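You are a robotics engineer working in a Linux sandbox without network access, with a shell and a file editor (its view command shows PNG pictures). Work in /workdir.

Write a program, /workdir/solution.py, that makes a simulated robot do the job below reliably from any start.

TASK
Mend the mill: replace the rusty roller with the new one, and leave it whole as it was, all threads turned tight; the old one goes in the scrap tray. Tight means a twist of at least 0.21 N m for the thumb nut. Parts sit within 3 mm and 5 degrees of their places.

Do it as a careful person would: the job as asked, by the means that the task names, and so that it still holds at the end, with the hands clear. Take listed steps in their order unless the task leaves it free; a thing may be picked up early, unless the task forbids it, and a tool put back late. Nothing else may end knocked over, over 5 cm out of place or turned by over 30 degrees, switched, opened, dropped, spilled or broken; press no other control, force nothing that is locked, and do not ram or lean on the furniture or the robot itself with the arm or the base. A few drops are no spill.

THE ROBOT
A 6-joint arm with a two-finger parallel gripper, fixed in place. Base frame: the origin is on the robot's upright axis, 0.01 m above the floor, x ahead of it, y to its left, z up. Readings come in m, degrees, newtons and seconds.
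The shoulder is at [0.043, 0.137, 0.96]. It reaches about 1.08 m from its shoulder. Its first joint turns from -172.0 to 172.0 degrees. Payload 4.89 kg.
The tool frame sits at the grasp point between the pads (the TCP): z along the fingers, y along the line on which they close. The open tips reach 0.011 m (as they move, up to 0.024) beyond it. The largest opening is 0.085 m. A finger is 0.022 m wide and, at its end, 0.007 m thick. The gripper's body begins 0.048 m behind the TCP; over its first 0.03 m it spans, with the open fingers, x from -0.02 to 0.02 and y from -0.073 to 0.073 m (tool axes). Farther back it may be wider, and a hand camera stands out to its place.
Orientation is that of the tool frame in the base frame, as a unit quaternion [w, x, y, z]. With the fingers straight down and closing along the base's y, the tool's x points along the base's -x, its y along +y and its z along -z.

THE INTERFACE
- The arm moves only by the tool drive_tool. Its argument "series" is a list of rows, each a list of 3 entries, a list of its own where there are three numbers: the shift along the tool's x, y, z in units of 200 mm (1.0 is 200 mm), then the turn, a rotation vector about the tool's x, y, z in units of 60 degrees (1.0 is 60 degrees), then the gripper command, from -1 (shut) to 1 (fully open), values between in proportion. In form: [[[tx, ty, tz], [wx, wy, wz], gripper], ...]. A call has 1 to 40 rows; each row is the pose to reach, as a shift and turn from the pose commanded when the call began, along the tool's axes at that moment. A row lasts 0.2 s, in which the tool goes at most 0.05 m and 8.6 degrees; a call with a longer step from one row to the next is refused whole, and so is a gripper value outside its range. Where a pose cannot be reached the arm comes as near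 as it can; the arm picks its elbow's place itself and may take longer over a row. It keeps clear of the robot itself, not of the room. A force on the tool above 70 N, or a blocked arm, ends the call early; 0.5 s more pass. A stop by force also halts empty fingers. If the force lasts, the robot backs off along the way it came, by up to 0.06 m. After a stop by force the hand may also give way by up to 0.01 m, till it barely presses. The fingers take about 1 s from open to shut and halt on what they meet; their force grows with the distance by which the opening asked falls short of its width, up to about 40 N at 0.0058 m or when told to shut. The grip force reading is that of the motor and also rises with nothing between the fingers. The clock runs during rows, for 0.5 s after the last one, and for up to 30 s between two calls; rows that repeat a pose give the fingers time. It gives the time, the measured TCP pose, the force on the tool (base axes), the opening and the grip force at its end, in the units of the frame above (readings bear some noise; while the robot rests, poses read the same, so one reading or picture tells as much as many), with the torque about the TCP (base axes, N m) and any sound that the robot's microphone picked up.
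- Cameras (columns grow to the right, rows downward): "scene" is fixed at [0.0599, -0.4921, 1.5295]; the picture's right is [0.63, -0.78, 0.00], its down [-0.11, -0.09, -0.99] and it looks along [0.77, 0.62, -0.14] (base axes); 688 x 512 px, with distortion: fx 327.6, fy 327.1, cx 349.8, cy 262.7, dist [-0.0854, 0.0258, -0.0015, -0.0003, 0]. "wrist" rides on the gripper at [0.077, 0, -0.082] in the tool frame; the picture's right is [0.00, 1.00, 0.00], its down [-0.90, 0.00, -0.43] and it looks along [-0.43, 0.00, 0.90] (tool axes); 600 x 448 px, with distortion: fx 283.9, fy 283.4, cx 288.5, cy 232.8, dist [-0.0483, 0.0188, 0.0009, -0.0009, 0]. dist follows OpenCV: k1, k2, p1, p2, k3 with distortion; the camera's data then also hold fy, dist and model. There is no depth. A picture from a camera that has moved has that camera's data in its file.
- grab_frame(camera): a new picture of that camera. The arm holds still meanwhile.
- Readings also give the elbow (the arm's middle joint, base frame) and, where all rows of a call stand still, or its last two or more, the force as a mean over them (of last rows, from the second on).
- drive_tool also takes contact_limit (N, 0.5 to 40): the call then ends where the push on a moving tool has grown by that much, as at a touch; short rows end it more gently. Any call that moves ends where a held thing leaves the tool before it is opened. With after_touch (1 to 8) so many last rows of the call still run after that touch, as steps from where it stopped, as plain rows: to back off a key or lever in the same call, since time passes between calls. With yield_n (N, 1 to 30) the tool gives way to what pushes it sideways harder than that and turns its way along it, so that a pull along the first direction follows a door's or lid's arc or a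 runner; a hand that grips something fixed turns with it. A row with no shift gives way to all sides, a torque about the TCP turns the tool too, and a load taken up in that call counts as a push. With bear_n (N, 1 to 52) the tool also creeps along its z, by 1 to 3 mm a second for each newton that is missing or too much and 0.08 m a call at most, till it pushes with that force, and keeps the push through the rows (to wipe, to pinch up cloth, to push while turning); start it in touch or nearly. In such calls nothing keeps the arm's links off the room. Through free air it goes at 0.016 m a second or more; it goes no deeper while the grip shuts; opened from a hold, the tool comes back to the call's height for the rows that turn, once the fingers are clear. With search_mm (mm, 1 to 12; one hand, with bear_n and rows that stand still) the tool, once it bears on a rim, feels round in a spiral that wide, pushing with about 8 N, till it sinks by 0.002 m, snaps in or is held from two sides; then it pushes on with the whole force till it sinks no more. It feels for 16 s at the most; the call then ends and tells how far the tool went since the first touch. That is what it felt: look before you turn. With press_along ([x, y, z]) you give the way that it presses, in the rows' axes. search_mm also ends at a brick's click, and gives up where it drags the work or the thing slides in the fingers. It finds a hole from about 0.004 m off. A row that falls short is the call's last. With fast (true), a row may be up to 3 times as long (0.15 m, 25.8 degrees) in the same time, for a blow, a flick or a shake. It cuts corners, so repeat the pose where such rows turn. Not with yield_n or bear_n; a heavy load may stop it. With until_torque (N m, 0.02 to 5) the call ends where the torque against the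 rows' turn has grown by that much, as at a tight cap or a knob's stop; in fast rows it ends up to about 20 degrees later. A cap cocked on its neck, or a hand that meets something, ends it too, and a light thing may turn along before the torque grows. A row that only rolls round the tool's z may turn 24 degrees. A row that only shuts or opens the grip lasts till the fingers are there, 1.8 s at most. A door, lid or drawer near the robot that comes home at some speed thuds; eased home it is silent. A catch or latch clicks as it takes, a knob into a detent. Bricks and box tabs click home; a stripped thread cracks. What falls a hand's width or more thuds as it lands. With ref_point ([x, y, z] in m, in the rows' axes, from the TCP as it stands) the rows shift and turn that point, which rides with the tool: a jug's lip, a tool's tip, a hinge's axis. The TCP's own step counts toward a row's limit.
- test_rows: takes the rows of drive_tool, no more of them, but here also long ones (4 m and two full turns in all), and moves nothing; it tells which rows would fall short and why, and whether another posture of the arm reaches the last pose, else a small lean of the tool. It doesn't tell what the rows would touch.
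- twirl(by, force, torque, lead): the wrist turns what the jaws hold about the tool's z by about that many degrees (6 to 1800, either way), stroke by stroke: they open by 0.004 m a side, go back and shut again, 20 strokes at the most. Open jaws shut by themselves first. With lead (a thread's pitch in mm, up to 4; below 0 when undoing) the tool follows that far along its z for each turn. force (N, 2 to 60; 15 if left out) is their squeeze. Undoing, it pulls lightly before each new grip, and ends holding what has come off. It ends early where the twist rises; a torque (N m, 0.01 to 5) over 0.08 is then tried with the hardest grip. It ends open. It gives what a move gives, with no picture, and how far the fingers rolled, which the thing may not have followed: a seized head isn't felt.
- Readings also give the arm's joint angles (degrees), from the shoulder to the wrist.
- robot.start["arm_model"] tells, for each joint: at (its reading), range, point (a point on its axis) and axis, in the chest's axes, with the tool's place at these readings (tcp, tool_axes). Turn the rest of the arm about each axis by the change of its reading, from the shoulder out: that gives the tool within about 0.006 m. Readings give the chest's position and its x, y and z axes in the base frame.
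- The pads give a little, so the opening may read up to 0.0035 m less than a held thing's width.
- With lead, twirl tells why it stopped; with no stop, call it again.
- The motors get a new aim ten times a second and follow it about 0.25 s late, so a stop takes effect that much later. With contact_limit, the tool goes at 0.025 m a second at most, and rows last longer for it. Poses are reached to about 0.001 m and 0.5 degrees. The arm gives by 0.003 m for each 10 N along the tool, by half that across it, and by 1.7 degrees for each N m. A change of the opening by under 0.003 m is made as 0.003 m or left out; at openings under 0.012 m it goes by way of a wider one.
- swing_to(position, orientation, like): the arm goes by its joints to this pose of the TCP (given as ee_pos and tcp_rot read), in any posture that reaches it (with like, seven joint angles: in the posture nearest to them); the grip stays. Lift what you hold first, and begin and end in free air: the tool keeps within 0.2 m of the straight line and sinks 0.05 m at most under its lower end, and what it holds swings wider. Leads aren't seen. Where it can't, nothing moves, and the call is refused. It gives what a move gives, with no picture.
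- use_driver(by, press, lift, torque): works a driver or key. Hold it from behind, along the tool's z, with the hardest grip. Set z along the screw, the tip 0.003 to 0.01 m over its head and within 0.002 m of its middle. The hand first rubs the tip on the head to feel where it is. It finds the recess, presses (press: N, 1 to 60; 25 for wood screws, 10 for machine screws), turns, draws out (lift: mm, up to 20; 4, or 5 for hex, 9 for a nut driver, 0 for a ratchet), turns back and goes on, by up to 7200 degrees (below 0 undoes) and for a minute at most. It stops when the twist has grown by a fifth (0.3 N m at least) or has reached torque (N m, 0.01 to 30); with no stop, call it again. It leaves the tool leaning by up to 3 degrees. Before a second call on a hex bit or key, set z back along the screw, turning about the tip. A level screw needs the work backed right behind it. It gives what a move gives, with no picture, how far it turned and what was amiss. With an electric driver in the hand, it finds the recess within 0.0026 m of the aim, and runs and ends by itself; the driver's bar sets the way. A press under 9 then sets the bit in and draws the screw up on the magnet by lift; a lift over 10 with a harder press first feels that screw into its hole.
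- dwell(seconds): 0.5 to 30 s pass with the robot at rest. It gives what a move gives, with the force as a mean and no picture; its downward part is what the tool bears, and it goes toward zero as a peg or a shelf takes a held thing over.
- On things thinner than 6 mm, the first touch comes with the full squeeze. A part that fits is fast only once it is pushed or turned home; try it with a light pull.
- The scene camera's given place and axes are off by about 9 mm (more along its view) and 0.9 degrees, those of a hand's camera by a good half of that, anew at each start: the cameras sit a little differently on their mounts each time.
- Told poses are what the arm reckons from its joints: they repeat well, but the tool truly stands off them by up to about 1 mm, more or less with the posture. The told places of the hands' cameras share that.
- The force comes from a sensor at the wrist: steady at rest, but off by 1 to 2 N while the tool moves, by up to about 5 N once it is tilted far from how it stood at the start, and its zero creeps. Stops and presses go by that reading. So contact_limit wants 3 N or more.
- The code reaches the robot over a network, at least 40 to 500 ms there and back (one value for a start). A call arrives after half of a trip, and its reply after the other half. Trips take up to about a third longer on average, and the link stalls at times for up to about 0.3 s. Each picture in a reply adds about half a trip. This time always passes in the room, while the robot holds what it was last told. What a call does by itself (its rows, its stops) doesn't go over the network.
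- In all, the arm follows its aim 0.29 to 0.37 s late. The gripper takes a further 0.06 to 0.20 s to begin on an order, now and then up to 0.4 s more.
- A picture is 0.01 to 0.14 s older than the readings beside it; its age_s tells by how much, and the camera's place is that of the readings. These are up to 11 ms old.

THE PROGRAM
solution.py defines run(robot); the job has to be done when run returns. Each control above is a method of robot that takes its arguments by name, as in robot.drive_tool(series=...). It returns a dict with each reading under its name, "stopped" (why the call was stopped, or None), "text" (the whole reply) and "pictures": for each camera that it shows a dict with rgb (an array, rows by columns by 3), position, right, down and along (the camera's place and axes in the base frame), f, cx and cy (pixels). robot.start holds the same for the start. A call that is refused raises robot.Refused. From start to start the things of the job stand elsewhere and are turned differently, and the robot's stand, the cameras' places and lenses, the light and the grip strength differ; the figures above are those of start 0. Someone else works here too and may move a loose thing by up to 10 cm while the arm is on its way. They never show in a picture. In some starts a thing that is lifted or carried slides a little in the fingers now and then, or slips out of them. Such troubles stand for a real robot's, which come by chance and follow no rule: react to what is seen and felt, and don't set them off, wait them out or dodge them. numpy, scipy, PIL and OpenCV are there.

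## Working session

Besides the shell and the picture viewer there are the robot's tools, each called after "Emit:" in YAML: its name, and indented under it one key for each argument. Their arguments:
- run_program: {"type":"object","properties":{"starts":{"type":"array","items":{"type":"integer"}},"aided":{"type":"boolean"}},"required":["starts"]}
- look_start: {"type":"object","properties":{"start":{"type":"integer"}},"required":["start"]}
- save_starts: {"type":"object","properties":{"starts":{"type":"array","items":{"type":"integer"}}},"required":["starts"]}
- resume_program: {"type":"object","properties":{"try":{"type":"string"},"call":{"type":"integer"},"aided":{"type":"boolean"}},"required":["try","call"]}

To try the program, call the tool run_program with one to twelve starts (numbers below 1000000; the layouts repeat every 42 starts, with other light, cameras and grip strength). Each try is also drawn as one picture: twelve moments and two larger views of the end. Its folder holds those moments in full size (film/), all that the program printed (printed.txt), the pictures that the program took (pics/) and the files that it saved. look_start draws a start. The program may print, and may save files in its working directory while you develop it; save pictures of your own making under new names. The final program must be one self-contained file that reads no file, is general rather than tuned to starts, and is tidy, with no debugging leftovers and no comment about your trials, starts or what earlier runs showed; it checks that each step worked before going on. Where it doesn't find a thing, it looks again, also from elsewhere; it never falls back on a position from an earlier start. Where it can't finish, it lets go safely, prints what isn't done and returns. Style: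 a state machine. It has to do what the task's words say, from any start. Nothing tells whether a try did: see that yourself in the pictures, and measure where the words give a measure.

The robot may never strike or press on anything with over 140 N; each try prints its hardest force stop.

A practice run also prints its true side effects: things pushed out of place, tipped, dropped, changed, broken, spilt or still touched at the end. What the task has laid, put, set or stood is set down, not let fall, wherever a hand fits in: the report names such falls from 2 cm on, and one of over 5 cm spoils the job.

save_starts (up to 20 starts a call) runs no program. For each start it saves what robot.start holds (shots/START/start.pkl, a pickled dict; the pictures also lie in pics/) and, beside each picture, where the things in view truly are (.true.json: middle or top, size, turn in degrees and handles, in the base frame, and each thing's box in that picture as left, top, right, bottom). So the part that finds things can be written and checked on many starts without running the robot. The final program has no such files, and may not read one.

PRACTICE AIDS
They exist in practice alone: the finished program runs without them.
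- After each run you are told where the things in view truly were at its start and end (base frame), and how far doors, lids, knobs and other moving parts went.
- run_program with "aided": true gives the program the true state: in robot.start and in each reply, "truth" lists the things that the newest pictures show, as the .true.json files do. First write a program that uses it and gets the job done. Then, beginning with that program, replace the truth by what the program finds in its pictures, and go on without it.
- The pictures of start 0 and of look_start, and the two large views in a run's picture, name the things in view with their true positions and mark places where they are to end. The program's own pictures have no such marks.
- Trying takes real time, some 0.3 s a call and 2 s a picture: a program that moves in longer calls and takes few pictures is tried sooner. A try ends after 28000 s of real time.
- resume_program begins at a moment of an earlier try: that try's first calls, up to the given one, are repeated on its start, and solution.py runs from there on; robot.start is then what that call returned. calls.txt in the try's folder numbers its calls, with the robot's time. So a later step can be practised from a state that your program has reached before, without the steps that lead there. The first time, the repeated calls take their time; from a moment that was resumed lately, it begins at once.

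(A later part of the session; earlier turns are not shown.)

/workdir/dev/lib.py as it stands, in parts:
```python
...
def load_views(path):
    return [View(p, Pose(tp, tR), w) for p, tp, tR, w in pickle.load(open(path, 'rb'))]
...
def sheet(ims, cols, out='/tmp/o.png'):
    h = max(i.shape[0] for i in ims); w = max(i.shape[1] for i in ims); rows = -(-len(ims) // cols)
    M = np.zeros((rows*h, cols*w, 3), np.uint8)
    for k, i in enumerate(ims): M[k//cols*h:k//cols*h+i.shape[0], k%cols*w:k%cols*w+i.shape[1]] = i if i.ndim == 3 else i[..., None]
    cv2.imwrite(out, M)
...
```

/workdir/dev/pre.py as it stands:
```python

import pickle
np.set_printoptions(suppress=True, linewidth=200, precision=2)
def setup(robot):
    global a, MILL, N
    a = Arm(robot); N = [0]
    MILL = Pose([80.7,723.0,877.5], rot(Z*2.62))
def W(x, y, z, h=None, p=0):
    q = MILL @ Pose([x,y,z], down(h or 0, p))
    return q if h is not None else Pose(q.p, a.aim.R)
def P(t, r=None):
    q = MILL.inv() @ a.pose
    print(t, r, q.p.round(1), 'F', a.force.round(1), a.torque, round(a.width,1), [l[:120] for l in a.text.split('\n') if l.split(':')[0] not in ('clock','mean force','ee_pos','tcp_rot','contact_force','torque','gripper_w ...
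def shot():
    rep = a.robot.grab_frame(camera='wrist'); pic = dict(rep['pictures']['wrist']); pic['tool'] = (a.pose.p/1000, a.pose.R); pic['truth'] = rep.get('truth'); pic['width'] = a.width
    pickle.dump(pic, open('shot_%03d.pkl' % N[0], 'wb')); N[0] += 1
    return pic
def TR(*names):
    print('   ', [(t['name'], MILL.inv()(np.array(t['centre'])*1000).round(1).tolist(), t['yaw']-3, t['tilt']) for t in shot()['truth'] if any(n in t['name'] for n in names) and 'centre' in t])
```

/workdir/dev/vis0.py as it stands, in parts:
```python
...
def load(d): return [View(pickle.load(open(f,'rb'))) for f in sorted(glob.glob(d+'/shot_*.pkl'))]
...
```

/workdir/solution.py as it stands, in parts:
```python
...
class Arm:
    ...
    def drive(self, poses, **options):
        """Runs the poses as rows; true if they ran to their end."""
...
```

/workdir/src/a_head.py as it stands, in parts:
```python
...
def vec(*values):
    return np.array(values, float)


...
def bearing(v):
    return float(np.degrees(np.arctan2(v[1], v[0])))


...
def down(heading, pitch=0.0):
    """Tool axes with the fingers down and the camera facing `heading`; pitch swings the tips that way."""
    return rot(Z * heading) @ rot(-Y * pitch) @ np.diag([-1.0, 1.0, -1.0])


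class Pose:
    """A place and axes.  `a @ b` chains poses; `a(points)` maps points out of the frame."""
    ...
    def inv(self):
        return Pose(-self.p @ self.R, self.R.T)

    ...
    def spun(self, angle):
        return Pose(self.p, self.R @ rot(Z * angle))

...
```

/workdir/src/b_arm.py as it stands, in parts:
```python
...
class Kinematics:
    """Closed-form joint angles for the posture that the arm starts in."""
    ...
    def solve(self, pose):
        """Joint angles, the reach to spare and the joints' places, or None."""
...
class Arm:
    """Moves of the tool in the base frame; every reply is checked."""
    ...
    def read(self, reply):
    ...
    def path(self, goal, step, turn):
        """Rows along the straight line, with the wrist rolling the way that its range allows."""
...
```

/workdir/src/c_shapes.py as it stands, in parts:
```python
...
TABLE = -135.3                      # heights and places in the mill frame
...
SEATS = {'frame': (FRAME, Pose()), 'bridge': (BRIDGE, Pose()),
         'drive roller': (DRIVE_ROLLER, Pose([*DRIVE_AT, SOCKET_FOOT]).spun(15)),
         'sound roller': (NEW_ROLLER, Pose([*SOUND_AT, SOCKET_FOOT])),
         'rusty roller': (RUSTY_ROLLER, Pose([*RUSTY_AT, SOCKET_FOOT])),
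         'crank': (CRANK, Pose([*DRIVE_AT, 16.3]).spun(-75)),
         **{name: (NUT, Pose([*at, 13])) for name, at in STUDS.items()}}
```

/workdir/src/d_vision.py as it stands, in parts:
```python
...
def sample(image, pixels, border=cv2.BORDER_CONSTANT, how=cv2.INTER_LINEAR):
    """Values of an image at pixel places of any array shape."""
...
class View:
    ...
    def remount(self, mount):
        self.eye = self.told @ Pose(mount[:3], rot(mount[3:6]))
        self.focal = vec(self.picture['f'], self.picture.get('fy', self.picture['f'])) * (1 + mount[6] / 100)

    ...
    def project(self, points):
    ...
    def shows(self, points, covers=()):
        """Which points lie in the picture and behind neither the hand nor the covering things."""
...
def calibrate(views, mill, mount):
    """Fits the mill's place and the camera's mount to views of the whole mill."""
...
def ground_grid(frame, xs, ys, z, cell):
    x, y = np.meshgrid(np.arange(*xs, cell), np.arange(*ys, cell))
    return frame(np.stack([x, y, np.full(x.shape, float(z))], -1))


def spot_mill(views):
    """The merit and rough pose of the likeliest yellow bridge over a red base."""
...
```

View /tmp/o.png

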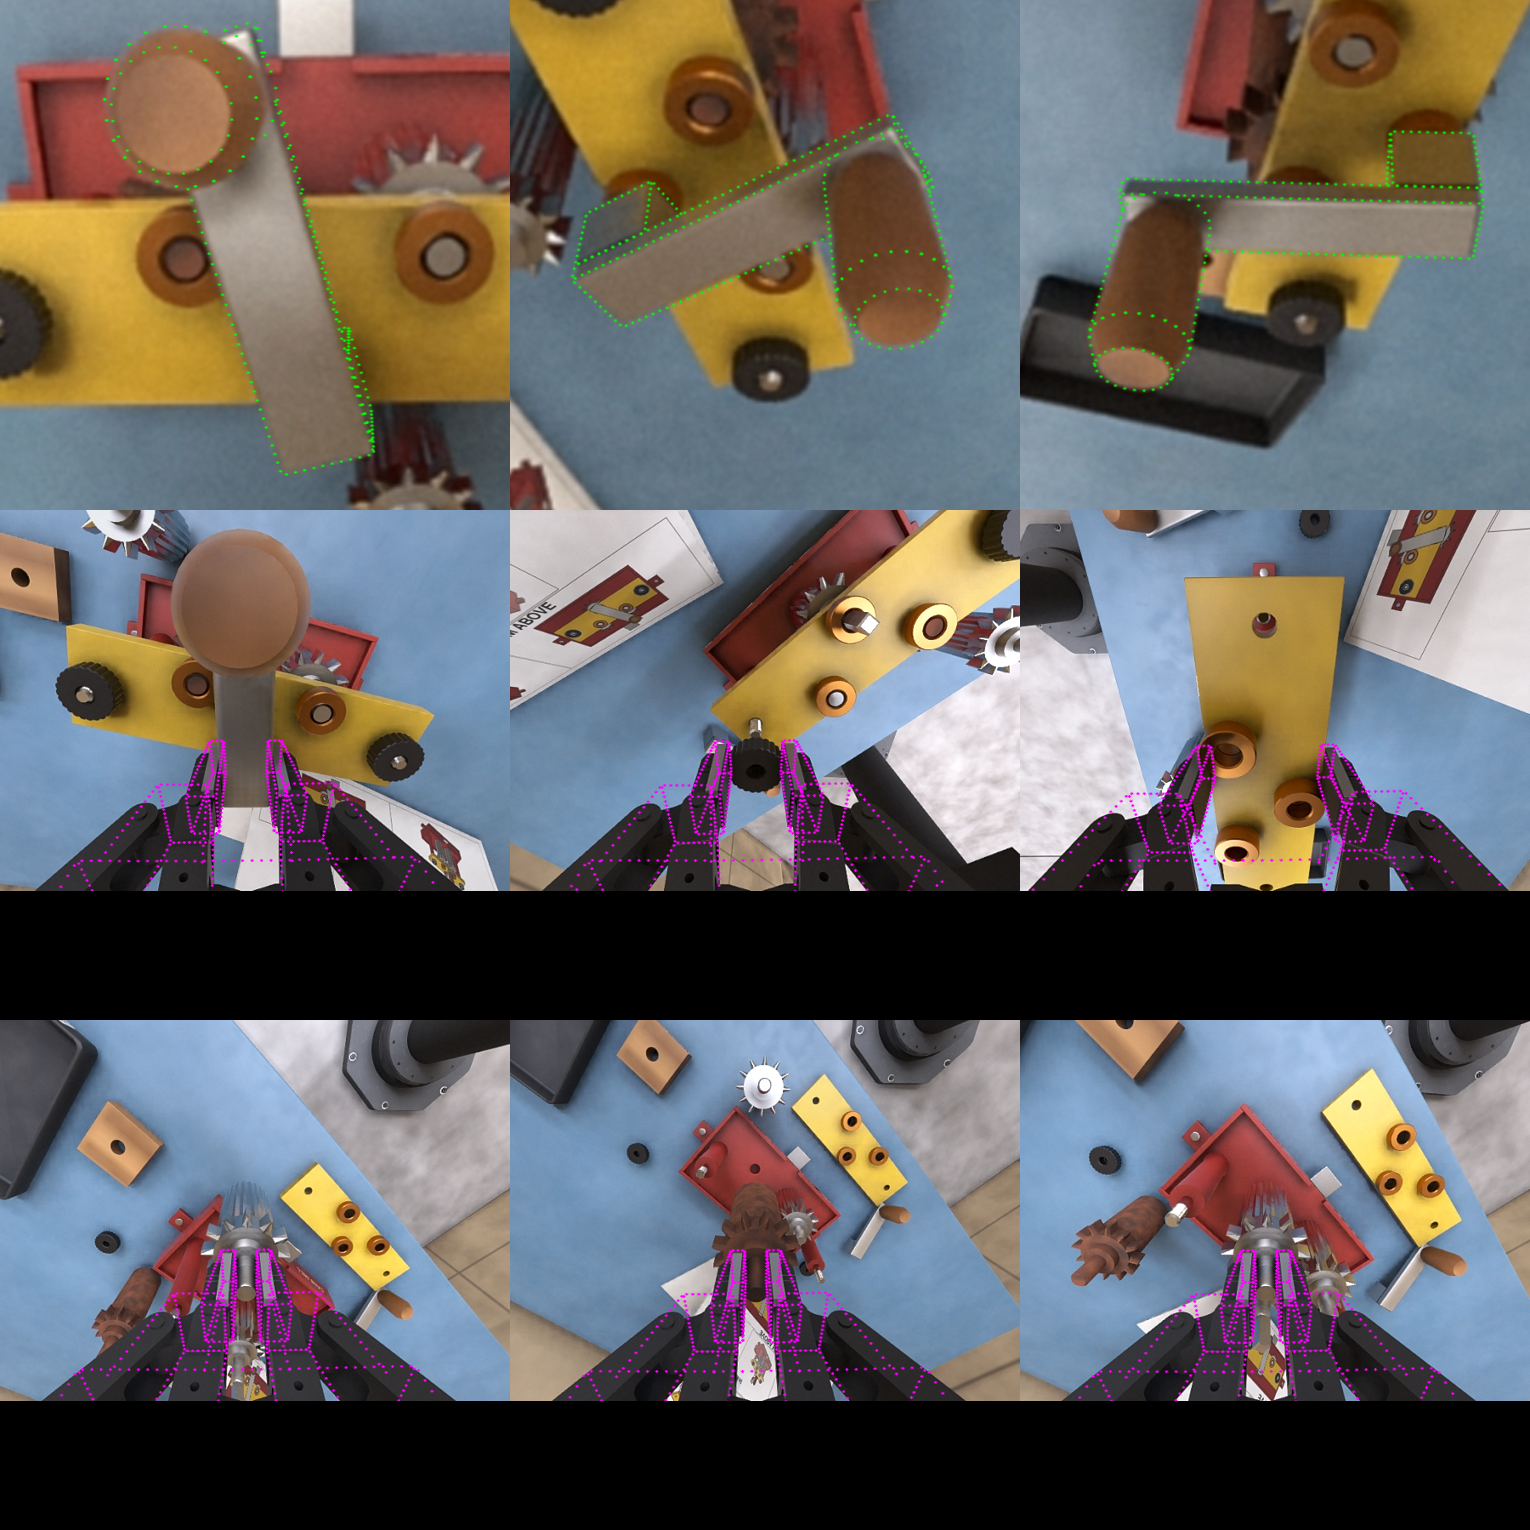

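```bash
cd /workdir && cat >> dev/lib.py <<'EOF'
import os
def survey(start, run='017'):
    vs = load_views('/workdir/runs/%s_start%d/views.pkl' % (run, start))[-9:]
    c = '/workdir/runs/%s_start%d/cal.pkl' % (run, start)
    if not os.path.exists(c):
        m, mill = spot_mill(vs[:2]); mill = max((mill, mill.spun(180)), key=lambda q: q.R[:, 1] @ q.p)
        mill, mount, ok = calibrate(vs, mill, np.zeros(7)); pickle.dump((mill.p, mill.R, mount), open(c, 'wb'))
    p, R, mount = pickle.load(open(c, 'rb'))
    for v in vs: v.remount(mount)
    return vs, Pose(p, R)
STARTS = (10,24,26,40,41,4,8,35,27)
EOF
cat > /tmp/t.py <<'EOF'
exec(open('/workdir/dev/lib.py').read())
ims=[]
for s in STARTS:
    vs, mill = survey(s)
    g = ground_grid(mill, (-550, 650), (-400, 450), TABLE, 2.4)[::-1]
    cov = [(sh, mill @ p) for n,(sh, p) in SEATS.items()]
    st = []
    for v in vs:
        c = sample(v.image, v.project(g)); ok = v.shows(g.reshape(-1,3), cov).reshape(g.shape[:2]); c[~ok] = np.nan; st.append(c)
    im = np.nan_to_num(np.nanmedian(st, 0)).astype(np.uint8)[:, :, ::-1].copy()
    o = mill.inv()(vec(60,0,0)); cv2.circle(im, (int((o[0]+550)/2.4), int((450-o[1])/2.4)), int(915/2.4), (0,0,255), 1); cv2.circle(im, (int((o[0]+550)/2.4), int((450-o[1])/2.4)), int(450/2.4), (0,0,255), 1)
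    for x in range(-500, 650, 100):
        for y in range(-400, 450, 100): cv2.circle(im, (int((x+550)/2.4), int((450-y)/2.4)), 1, (0,255,0), -1)
    cv2.putText(im, str(s), (3,15), 0, 0.5, (0,255,0)); ims.append(im)
sheet(ims, 3)
EOF
python /tmp/t.py 2>&1 | grep -v Warn
```

```text
  im = np.nan_to_num(np.nanmedian(st, 0)).astype(np.uint8)[:, :, ::-1].copy()
```

View /tmp/o.png

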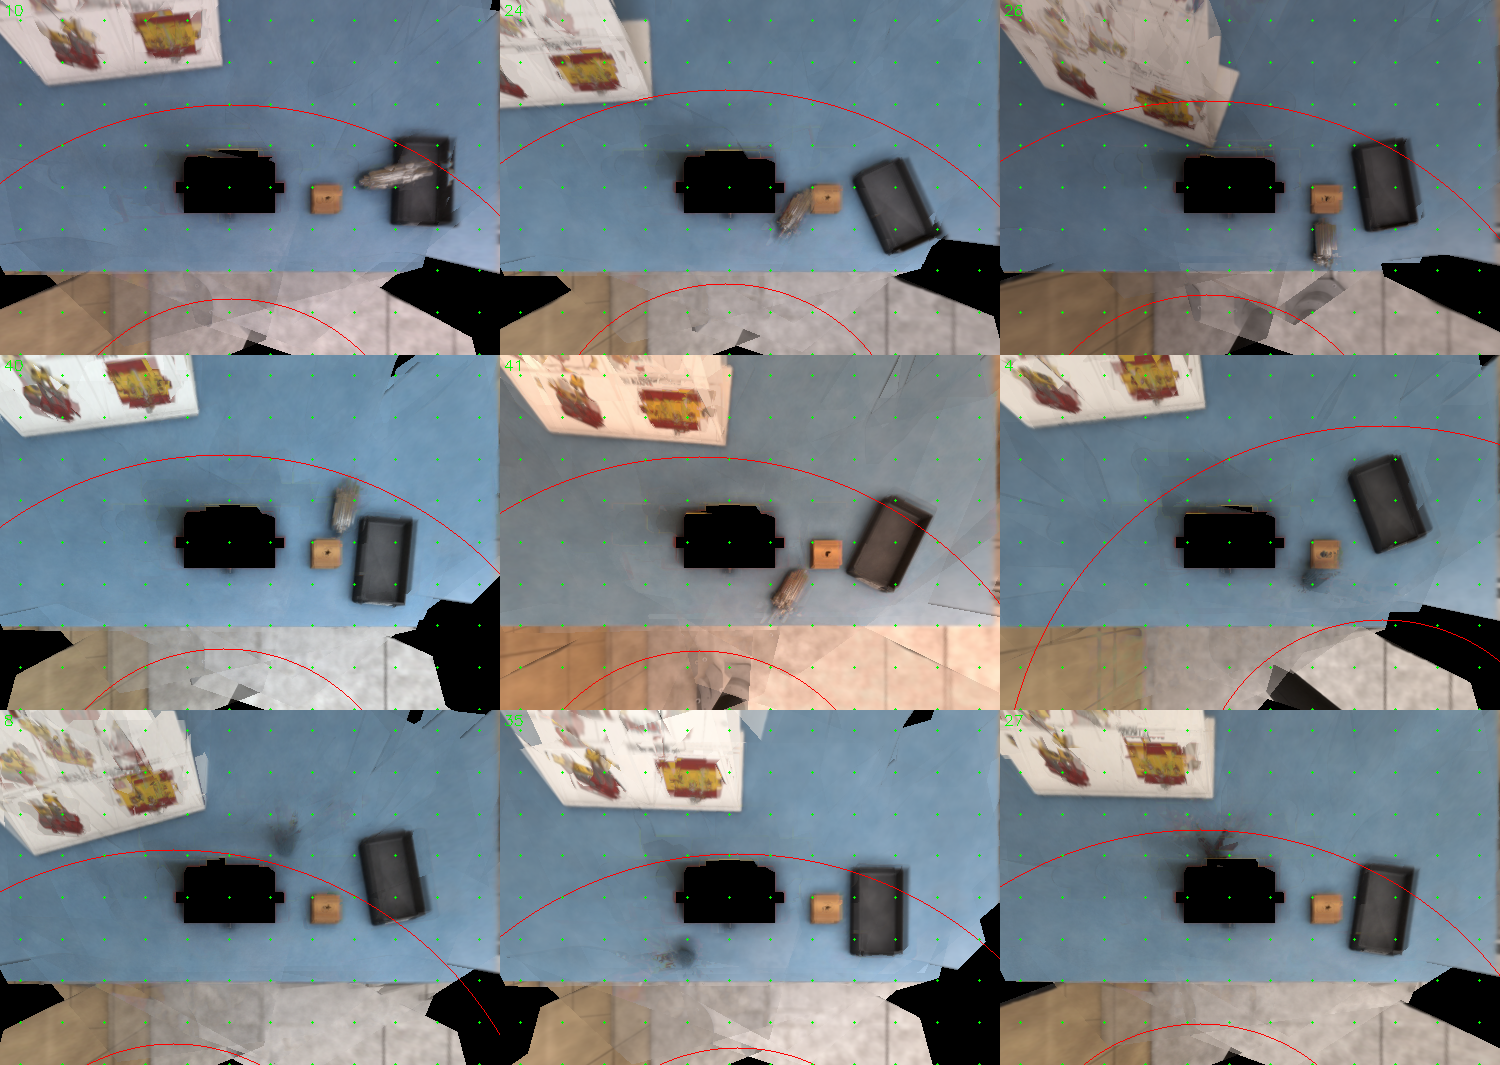

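```bash
cd /workdir && cat > /tmp/t.py <<'EOF'
exec(open('/workdir/dev/lib.py').read())
for s in STARTS:
    vs, mill = survey(s)
    g = ground_grid(mill, (-300, 300), (-180, 100), TABLE, 10).reshape(-1,3)
    cov = [(sh, mill @ p) for n,(sh, p) in SEATS.items()]
    T=[];F=[]
    for v in vs:
        T.append(np.median(sample(v.image, v.project(g[v.shows(g,cov)])),0))
        F.append(np.concatenate([v.image[400:,20:110], v.image[400:,480:570]]).reshape(-1,3).mean(0))
    T=np.array(T);F=np.array(F); lc=lambda c: np.log(c[:,[0,2]]/c[:,[1]])
    print(s, 'table', T.mean(0).round(), lc(T).mean(0), lc(T).std(0), T[:,1].std().round(), 'finger', F.mean(0).round(), lc(F).mean(0), lc(F).std(0), 'diff', (lc(T)-lc(F)).mean(0))
st = pickle.load(open('shots/18/start.pkl','rb')); k = Kinematics(st); print(vars(k)); print(st['arm_model']['range'])
for s in (18,21,22,1):
    st = pickle.load(open('shots/%d/start.pkl'%s,'rb')); k = Kinematics(st); home = np.array(st['ee_pos'])*1000; home[2]=max(home[2],1130)
    print(home, {a:np.round(b) for a,b in (k.solve(Pose(home, down(bearing(home),20))) or {}).items() if a!='chain'}, k.solve(Pose(home, down(bearing(home),20)))['chain'].round().tolist())
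EOF
python /tmp/t.py; tail -5 runs/017_start18/calls.txt | cut -c1-600
```

```text
10 table [105. 125. 149.] [-0.17  0.18] [0.02 0.01] 12.0 finger [30. 26. 25.] [ 0.13 -0.04] [0.02 0.02] diff [-0.3   0.21]
24 table [109. 132. 153.] [-0.19  0.15] [0.02 0.01] 7.0 finger [28. 26. 24.] [ 0.1  -0.06] [0.03 0.04] diff [-0.29  0.21]
26 table [ 90. 105. 123.] [-0.16  0.15] [0.03 0.01] 6.0 finger [47. 40. 36.] [ 0.15 -0.12] [0.05 0.06] diff [-0.31  0.27]
40 table [114. 146. 172.] [-0.25  0.16] [0.02 0.01] 9.0 finger [35. 34. 31.] [ 0.04 -0.09] [0.02 0.03] diff [-0.3   0.25]
41 table [135. 139. 143.] [-0.03  0.03] [0.03 0.01] 10.0 finger [43. 33. 27.] [ 0.27 -0.21] [0.02 0.03] diff [-0.3   0.24]
4 table [106. 128. 144.] [-0.19  0.12] [0.02 0.01] 9.0 finger [31. 28. 25.] [ 0.1 -0.1] [0.02 0.02] diff [-0.3   0.23]
8 table [105. 131. 151.] [-0.22  0.15] [0.02 0.01] 10.0 finger [30. 27. 25.] [ 0.09 -0.1 ] [0.02 0.03] diff [-0.31  0.25]
35 table [120. 143. 162.] [-0.18  0.13] [0.02 0.01] 9.0 finger [56. 49. 43.] [ 0.12 -0.14] [0.03 0.04] diff [-0.3   0.27]
27 table [112. 133. 149.] [-0.18  0.11] [0.02 0.01] 7.0 finger [31. 27. 24.] [ 0.12 -0.12] [0.02 0.03] diff [-0.3   0.23]
{'origin': array([ 60.1,  -0.1, 960.1]), 'upper': 425.0574975547225, 'fore': 391.96416302310337, 'side': 133.97567999999998, 'knuckle': 100.05943000000005, 'hand': 242.10452}
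[[-170.0, 170.0], [-95.0, 112.0], [0.0, 0.0], [2.0, 164.0], [-66.0, 273.0], [-170.0, 170.0], [-175.0, 175.0]]
[-191.8  433.7 1190.4] {'swing': np.float64(103.0), 'nod': np.float64(108.0), 'bend': np.float64(86.0), 'roll': np.float64(-10.0), 'spare': np.float64(296.0), 'length': np.float64(521.0)} [[80.0, -87.0, 1376.0], [-7.0, 296.0, 1384.0], [-138.0, 266.0, 1384.0], [-158.0, 358.0, 1418.0]]
[ 199.6  418.8 1130. ] {'swing': np.float64(51.0), 'nod': np.float64(114.0), 'bend': np.float64(86.0), 'roll': np.float64(-12.0), 'spare': np.float64(381.0), 'length': np.float64(436.0)} [[-35.0, -118.0, 1357.0], [210.0, 187.0, 1324.0], [105.0, 271.0, 1324.0], [164.0, 344.0, 1357.0]]
[-158.1  447.6 1172.8] {'swing': np.float64(98.0), 'nod': np.float64(111.0), 'bend': np.float64(86.0), 'roll': np.float64(-10.0), 'spare': np.float64(312.0), 'length': np.float64(505.0)} [[73.0, -92.0, 1375.0], [16.0, 296.0, 1367.0], [-117.0, 276.0, 1367.0], [-131.0, 370.0, 1400.0]]
[-238.3  406.2 1130. ] {'swing': np.float64(109.0), 'nod': np.float64(117.0), 'bend': np.float64(86.0), 'roll': np.float64(-11.0), 'spare': np.float64(342.0), 'length': np.float64(475.0)} [[87.0, -78.0, 1377.0], [-39.0, 289.0, 1324.0], [-166.0, 246.0, 1324.0], [-196.0, 335.0, 1357.0]]
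1 1.9 s drive_tool
```

```bash
cd /workdir && cat > /tmp/t.py <<'EOF'
exec(open('/workdir/dev/lib.py').read())
class R: pass
for s in range(0,44):
    if not os.path.exists('shots/%d/start.pkl'%s): continue
    st = pickle.load(open('shots/%d/start.pkl'%s,'rb')); r=R(); r.start=st; a=Arm(r)
    j=st['joint angles']; q=a.kin.solve(a.pose)
    if s in (1,18,21,22) or abs(q['swing']-j[0])>2 or abs(q['roll']-j[6])>2 or abs(q['nod']-j[4])>3: print(s, j, a.pose.p.round(), round(bearing(a.pose.R[:,0])), round(q['swing']), round(q['nod']), round(q['roll']))
EOF
python /tmp/t.py; cat runs/017_start18/printed.txt | tail -12 | cut -c1-300
```

```text
1 [110.9, -0.2, 0.0, 99.5, 99.4, 90.0, 110.9] [-238.  406. 1080.] 180 111 99 111
18 [104.6, -0.8, 0.0, 83.8, 83.0, 89.9, 104.6] [-192.  434. 1190.] 180 105 83 105
21 [53.9, -9.0, 0.0, 107.9, 98.8, 90.0, 53.9] [ 200.  419. 1077.] 180 54 99 54
22 [100.4, -1.5, 0.0, 87.1, 85.6, 90.0, 100.5] [-158.  448. 1173.] 180 100 86 100
Traceback (most recent call last):
  File "solution.py", line 665, in run
    a.go(Pose(home, down(out + turn, 20)))
    ~~~~^^^^^^^^^^^^^^^^^^^^^^^^^^^^^^^^^^
  File "solution.py", line 208, in go
    raise Trouble('a move ended early: ' + (self.stopped or 'out of reach'))
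<run_path>.Trouble: a move ended early: out of reach
```

```bash
cd /workdir && cat > dev/x.py <<'EOF'

def run(robot):
    setup(robot)
    home = a.pose.p.copy(); out = bearing(home)
    rows = a.path(Pose(home, down(out, 20)), 35, 8)
    print(len(rows), [(round(180-r.tilt), round(a.kin.solve(r)['roll'])) for r in rows])
    a.drive(rows); print(a.text)
EOF
cat src/[a-d]_*.py dev/pre.py dev/x.py > solution.py
```

```text
(no output)
```

Emit:
run_program:
  starts: [18]

```text
start 18: the program ran to its end; ended at 2 s after 1 calls; force stops 0; side effects: none; picture: runs/018_start18/film.png
truly, at the start (base frame, m): roller middle [0.136, 0.695, 0.827], turned 0.0 degrees; roller middle [0.318, 0.648, 0.768], turned 131.0 degrees; bridge plate middle [0.17, 0.712, 0.879], turned 0.0 degrees; bronze bush middle [0.136, 0.695, 0.884], turned 0.0 degrees; bronze bush middle [0.204, 0.695, 0.884], turned 0.0 degrees; mill crank middle [0.18, 0.69, 0.933], turned -75.0 degrees; thumb nut middle [0.082, 0.712, 0.892], turned 0.0 degrees; thumb nut middle [0.258, 0.712, 0.892], turned 0.0 degrees; rusty roller middle [0.204, 0.695, 0.827], turned 0.0 degrees; scrap tray top [0.557, 0.648, 0.748], turned -3.0 degrees
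truly, at the end (base frame, m): roller middle [0.136, 0.695, 0.827], turned 0.0 degrees; roller middle [0.318, 0.648, 0.768], turned 131.0 degrees; bridge plate middle [0.17, 0.712, 0.879], turned 0.0 degrees; bronze bush middle [0.17, 0.729, 0.884], turned 0.0 degrees; bronze bush middle [0.136, 0.695, 0.884], turned 0.0 degrees; bronze bush middle [0.204, 0.695, 0.884], turned 0.0 degrees; mill crank middle [0.18, 0.69, 0.933], turned -75.0 degrees; thumb nut middle [0.082, 0.712, 0.892], turned 0.0 degrees; thumb nut middle [0.258, 0.712, 0.892], turned 0.0 degrees; rusty roller middle [0.204, 0.695, 0.827], turned 0.0 degrees; scrap tray top [0.557, 0.648, 0.748], turned -3.0 degrees
17 [(0, 102), (1, 97), (3, 89), (4, 82), (5, 74), (7, 66), (8, 58), (9, 51), (11, 43), (12, 35), (13, 28), (15, 20), (16, 12), (17, 5), (19, -3), (20, -8), (20, -10)]
clock: 1.9
ee_pos: [-0.1915, 0.4337, 1.1909]
tcp_rot: [-0.007, -0.282, 0.958, 0.05]
contact_force: [-0.3, -0.5, 0.7]
torque: [0.06, -0.06, -0.01]
gripper_width: 0.0852
gripper_force: 0.0
joint angles: [104.0, -4.3, 0.0, 88.7, 90.1, 88.9, 71.2]
elbow: [0.0608, -0.033, 1.3841]
out of reach, approached as far as the arm can: row 6 (row 6: the arm would meet the robot's body; short by 0.0 m and 5.0 degrees)
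joints allow a turn about the tool's z of: [100.0, -240.0]
chest position: [0.0001, -0.0001, 0.9601]
chest axes: [[1.0, 0.0, 0.0], [0.0, 1.0, 0.0], [0.0, 0.0, 1.0]]
```

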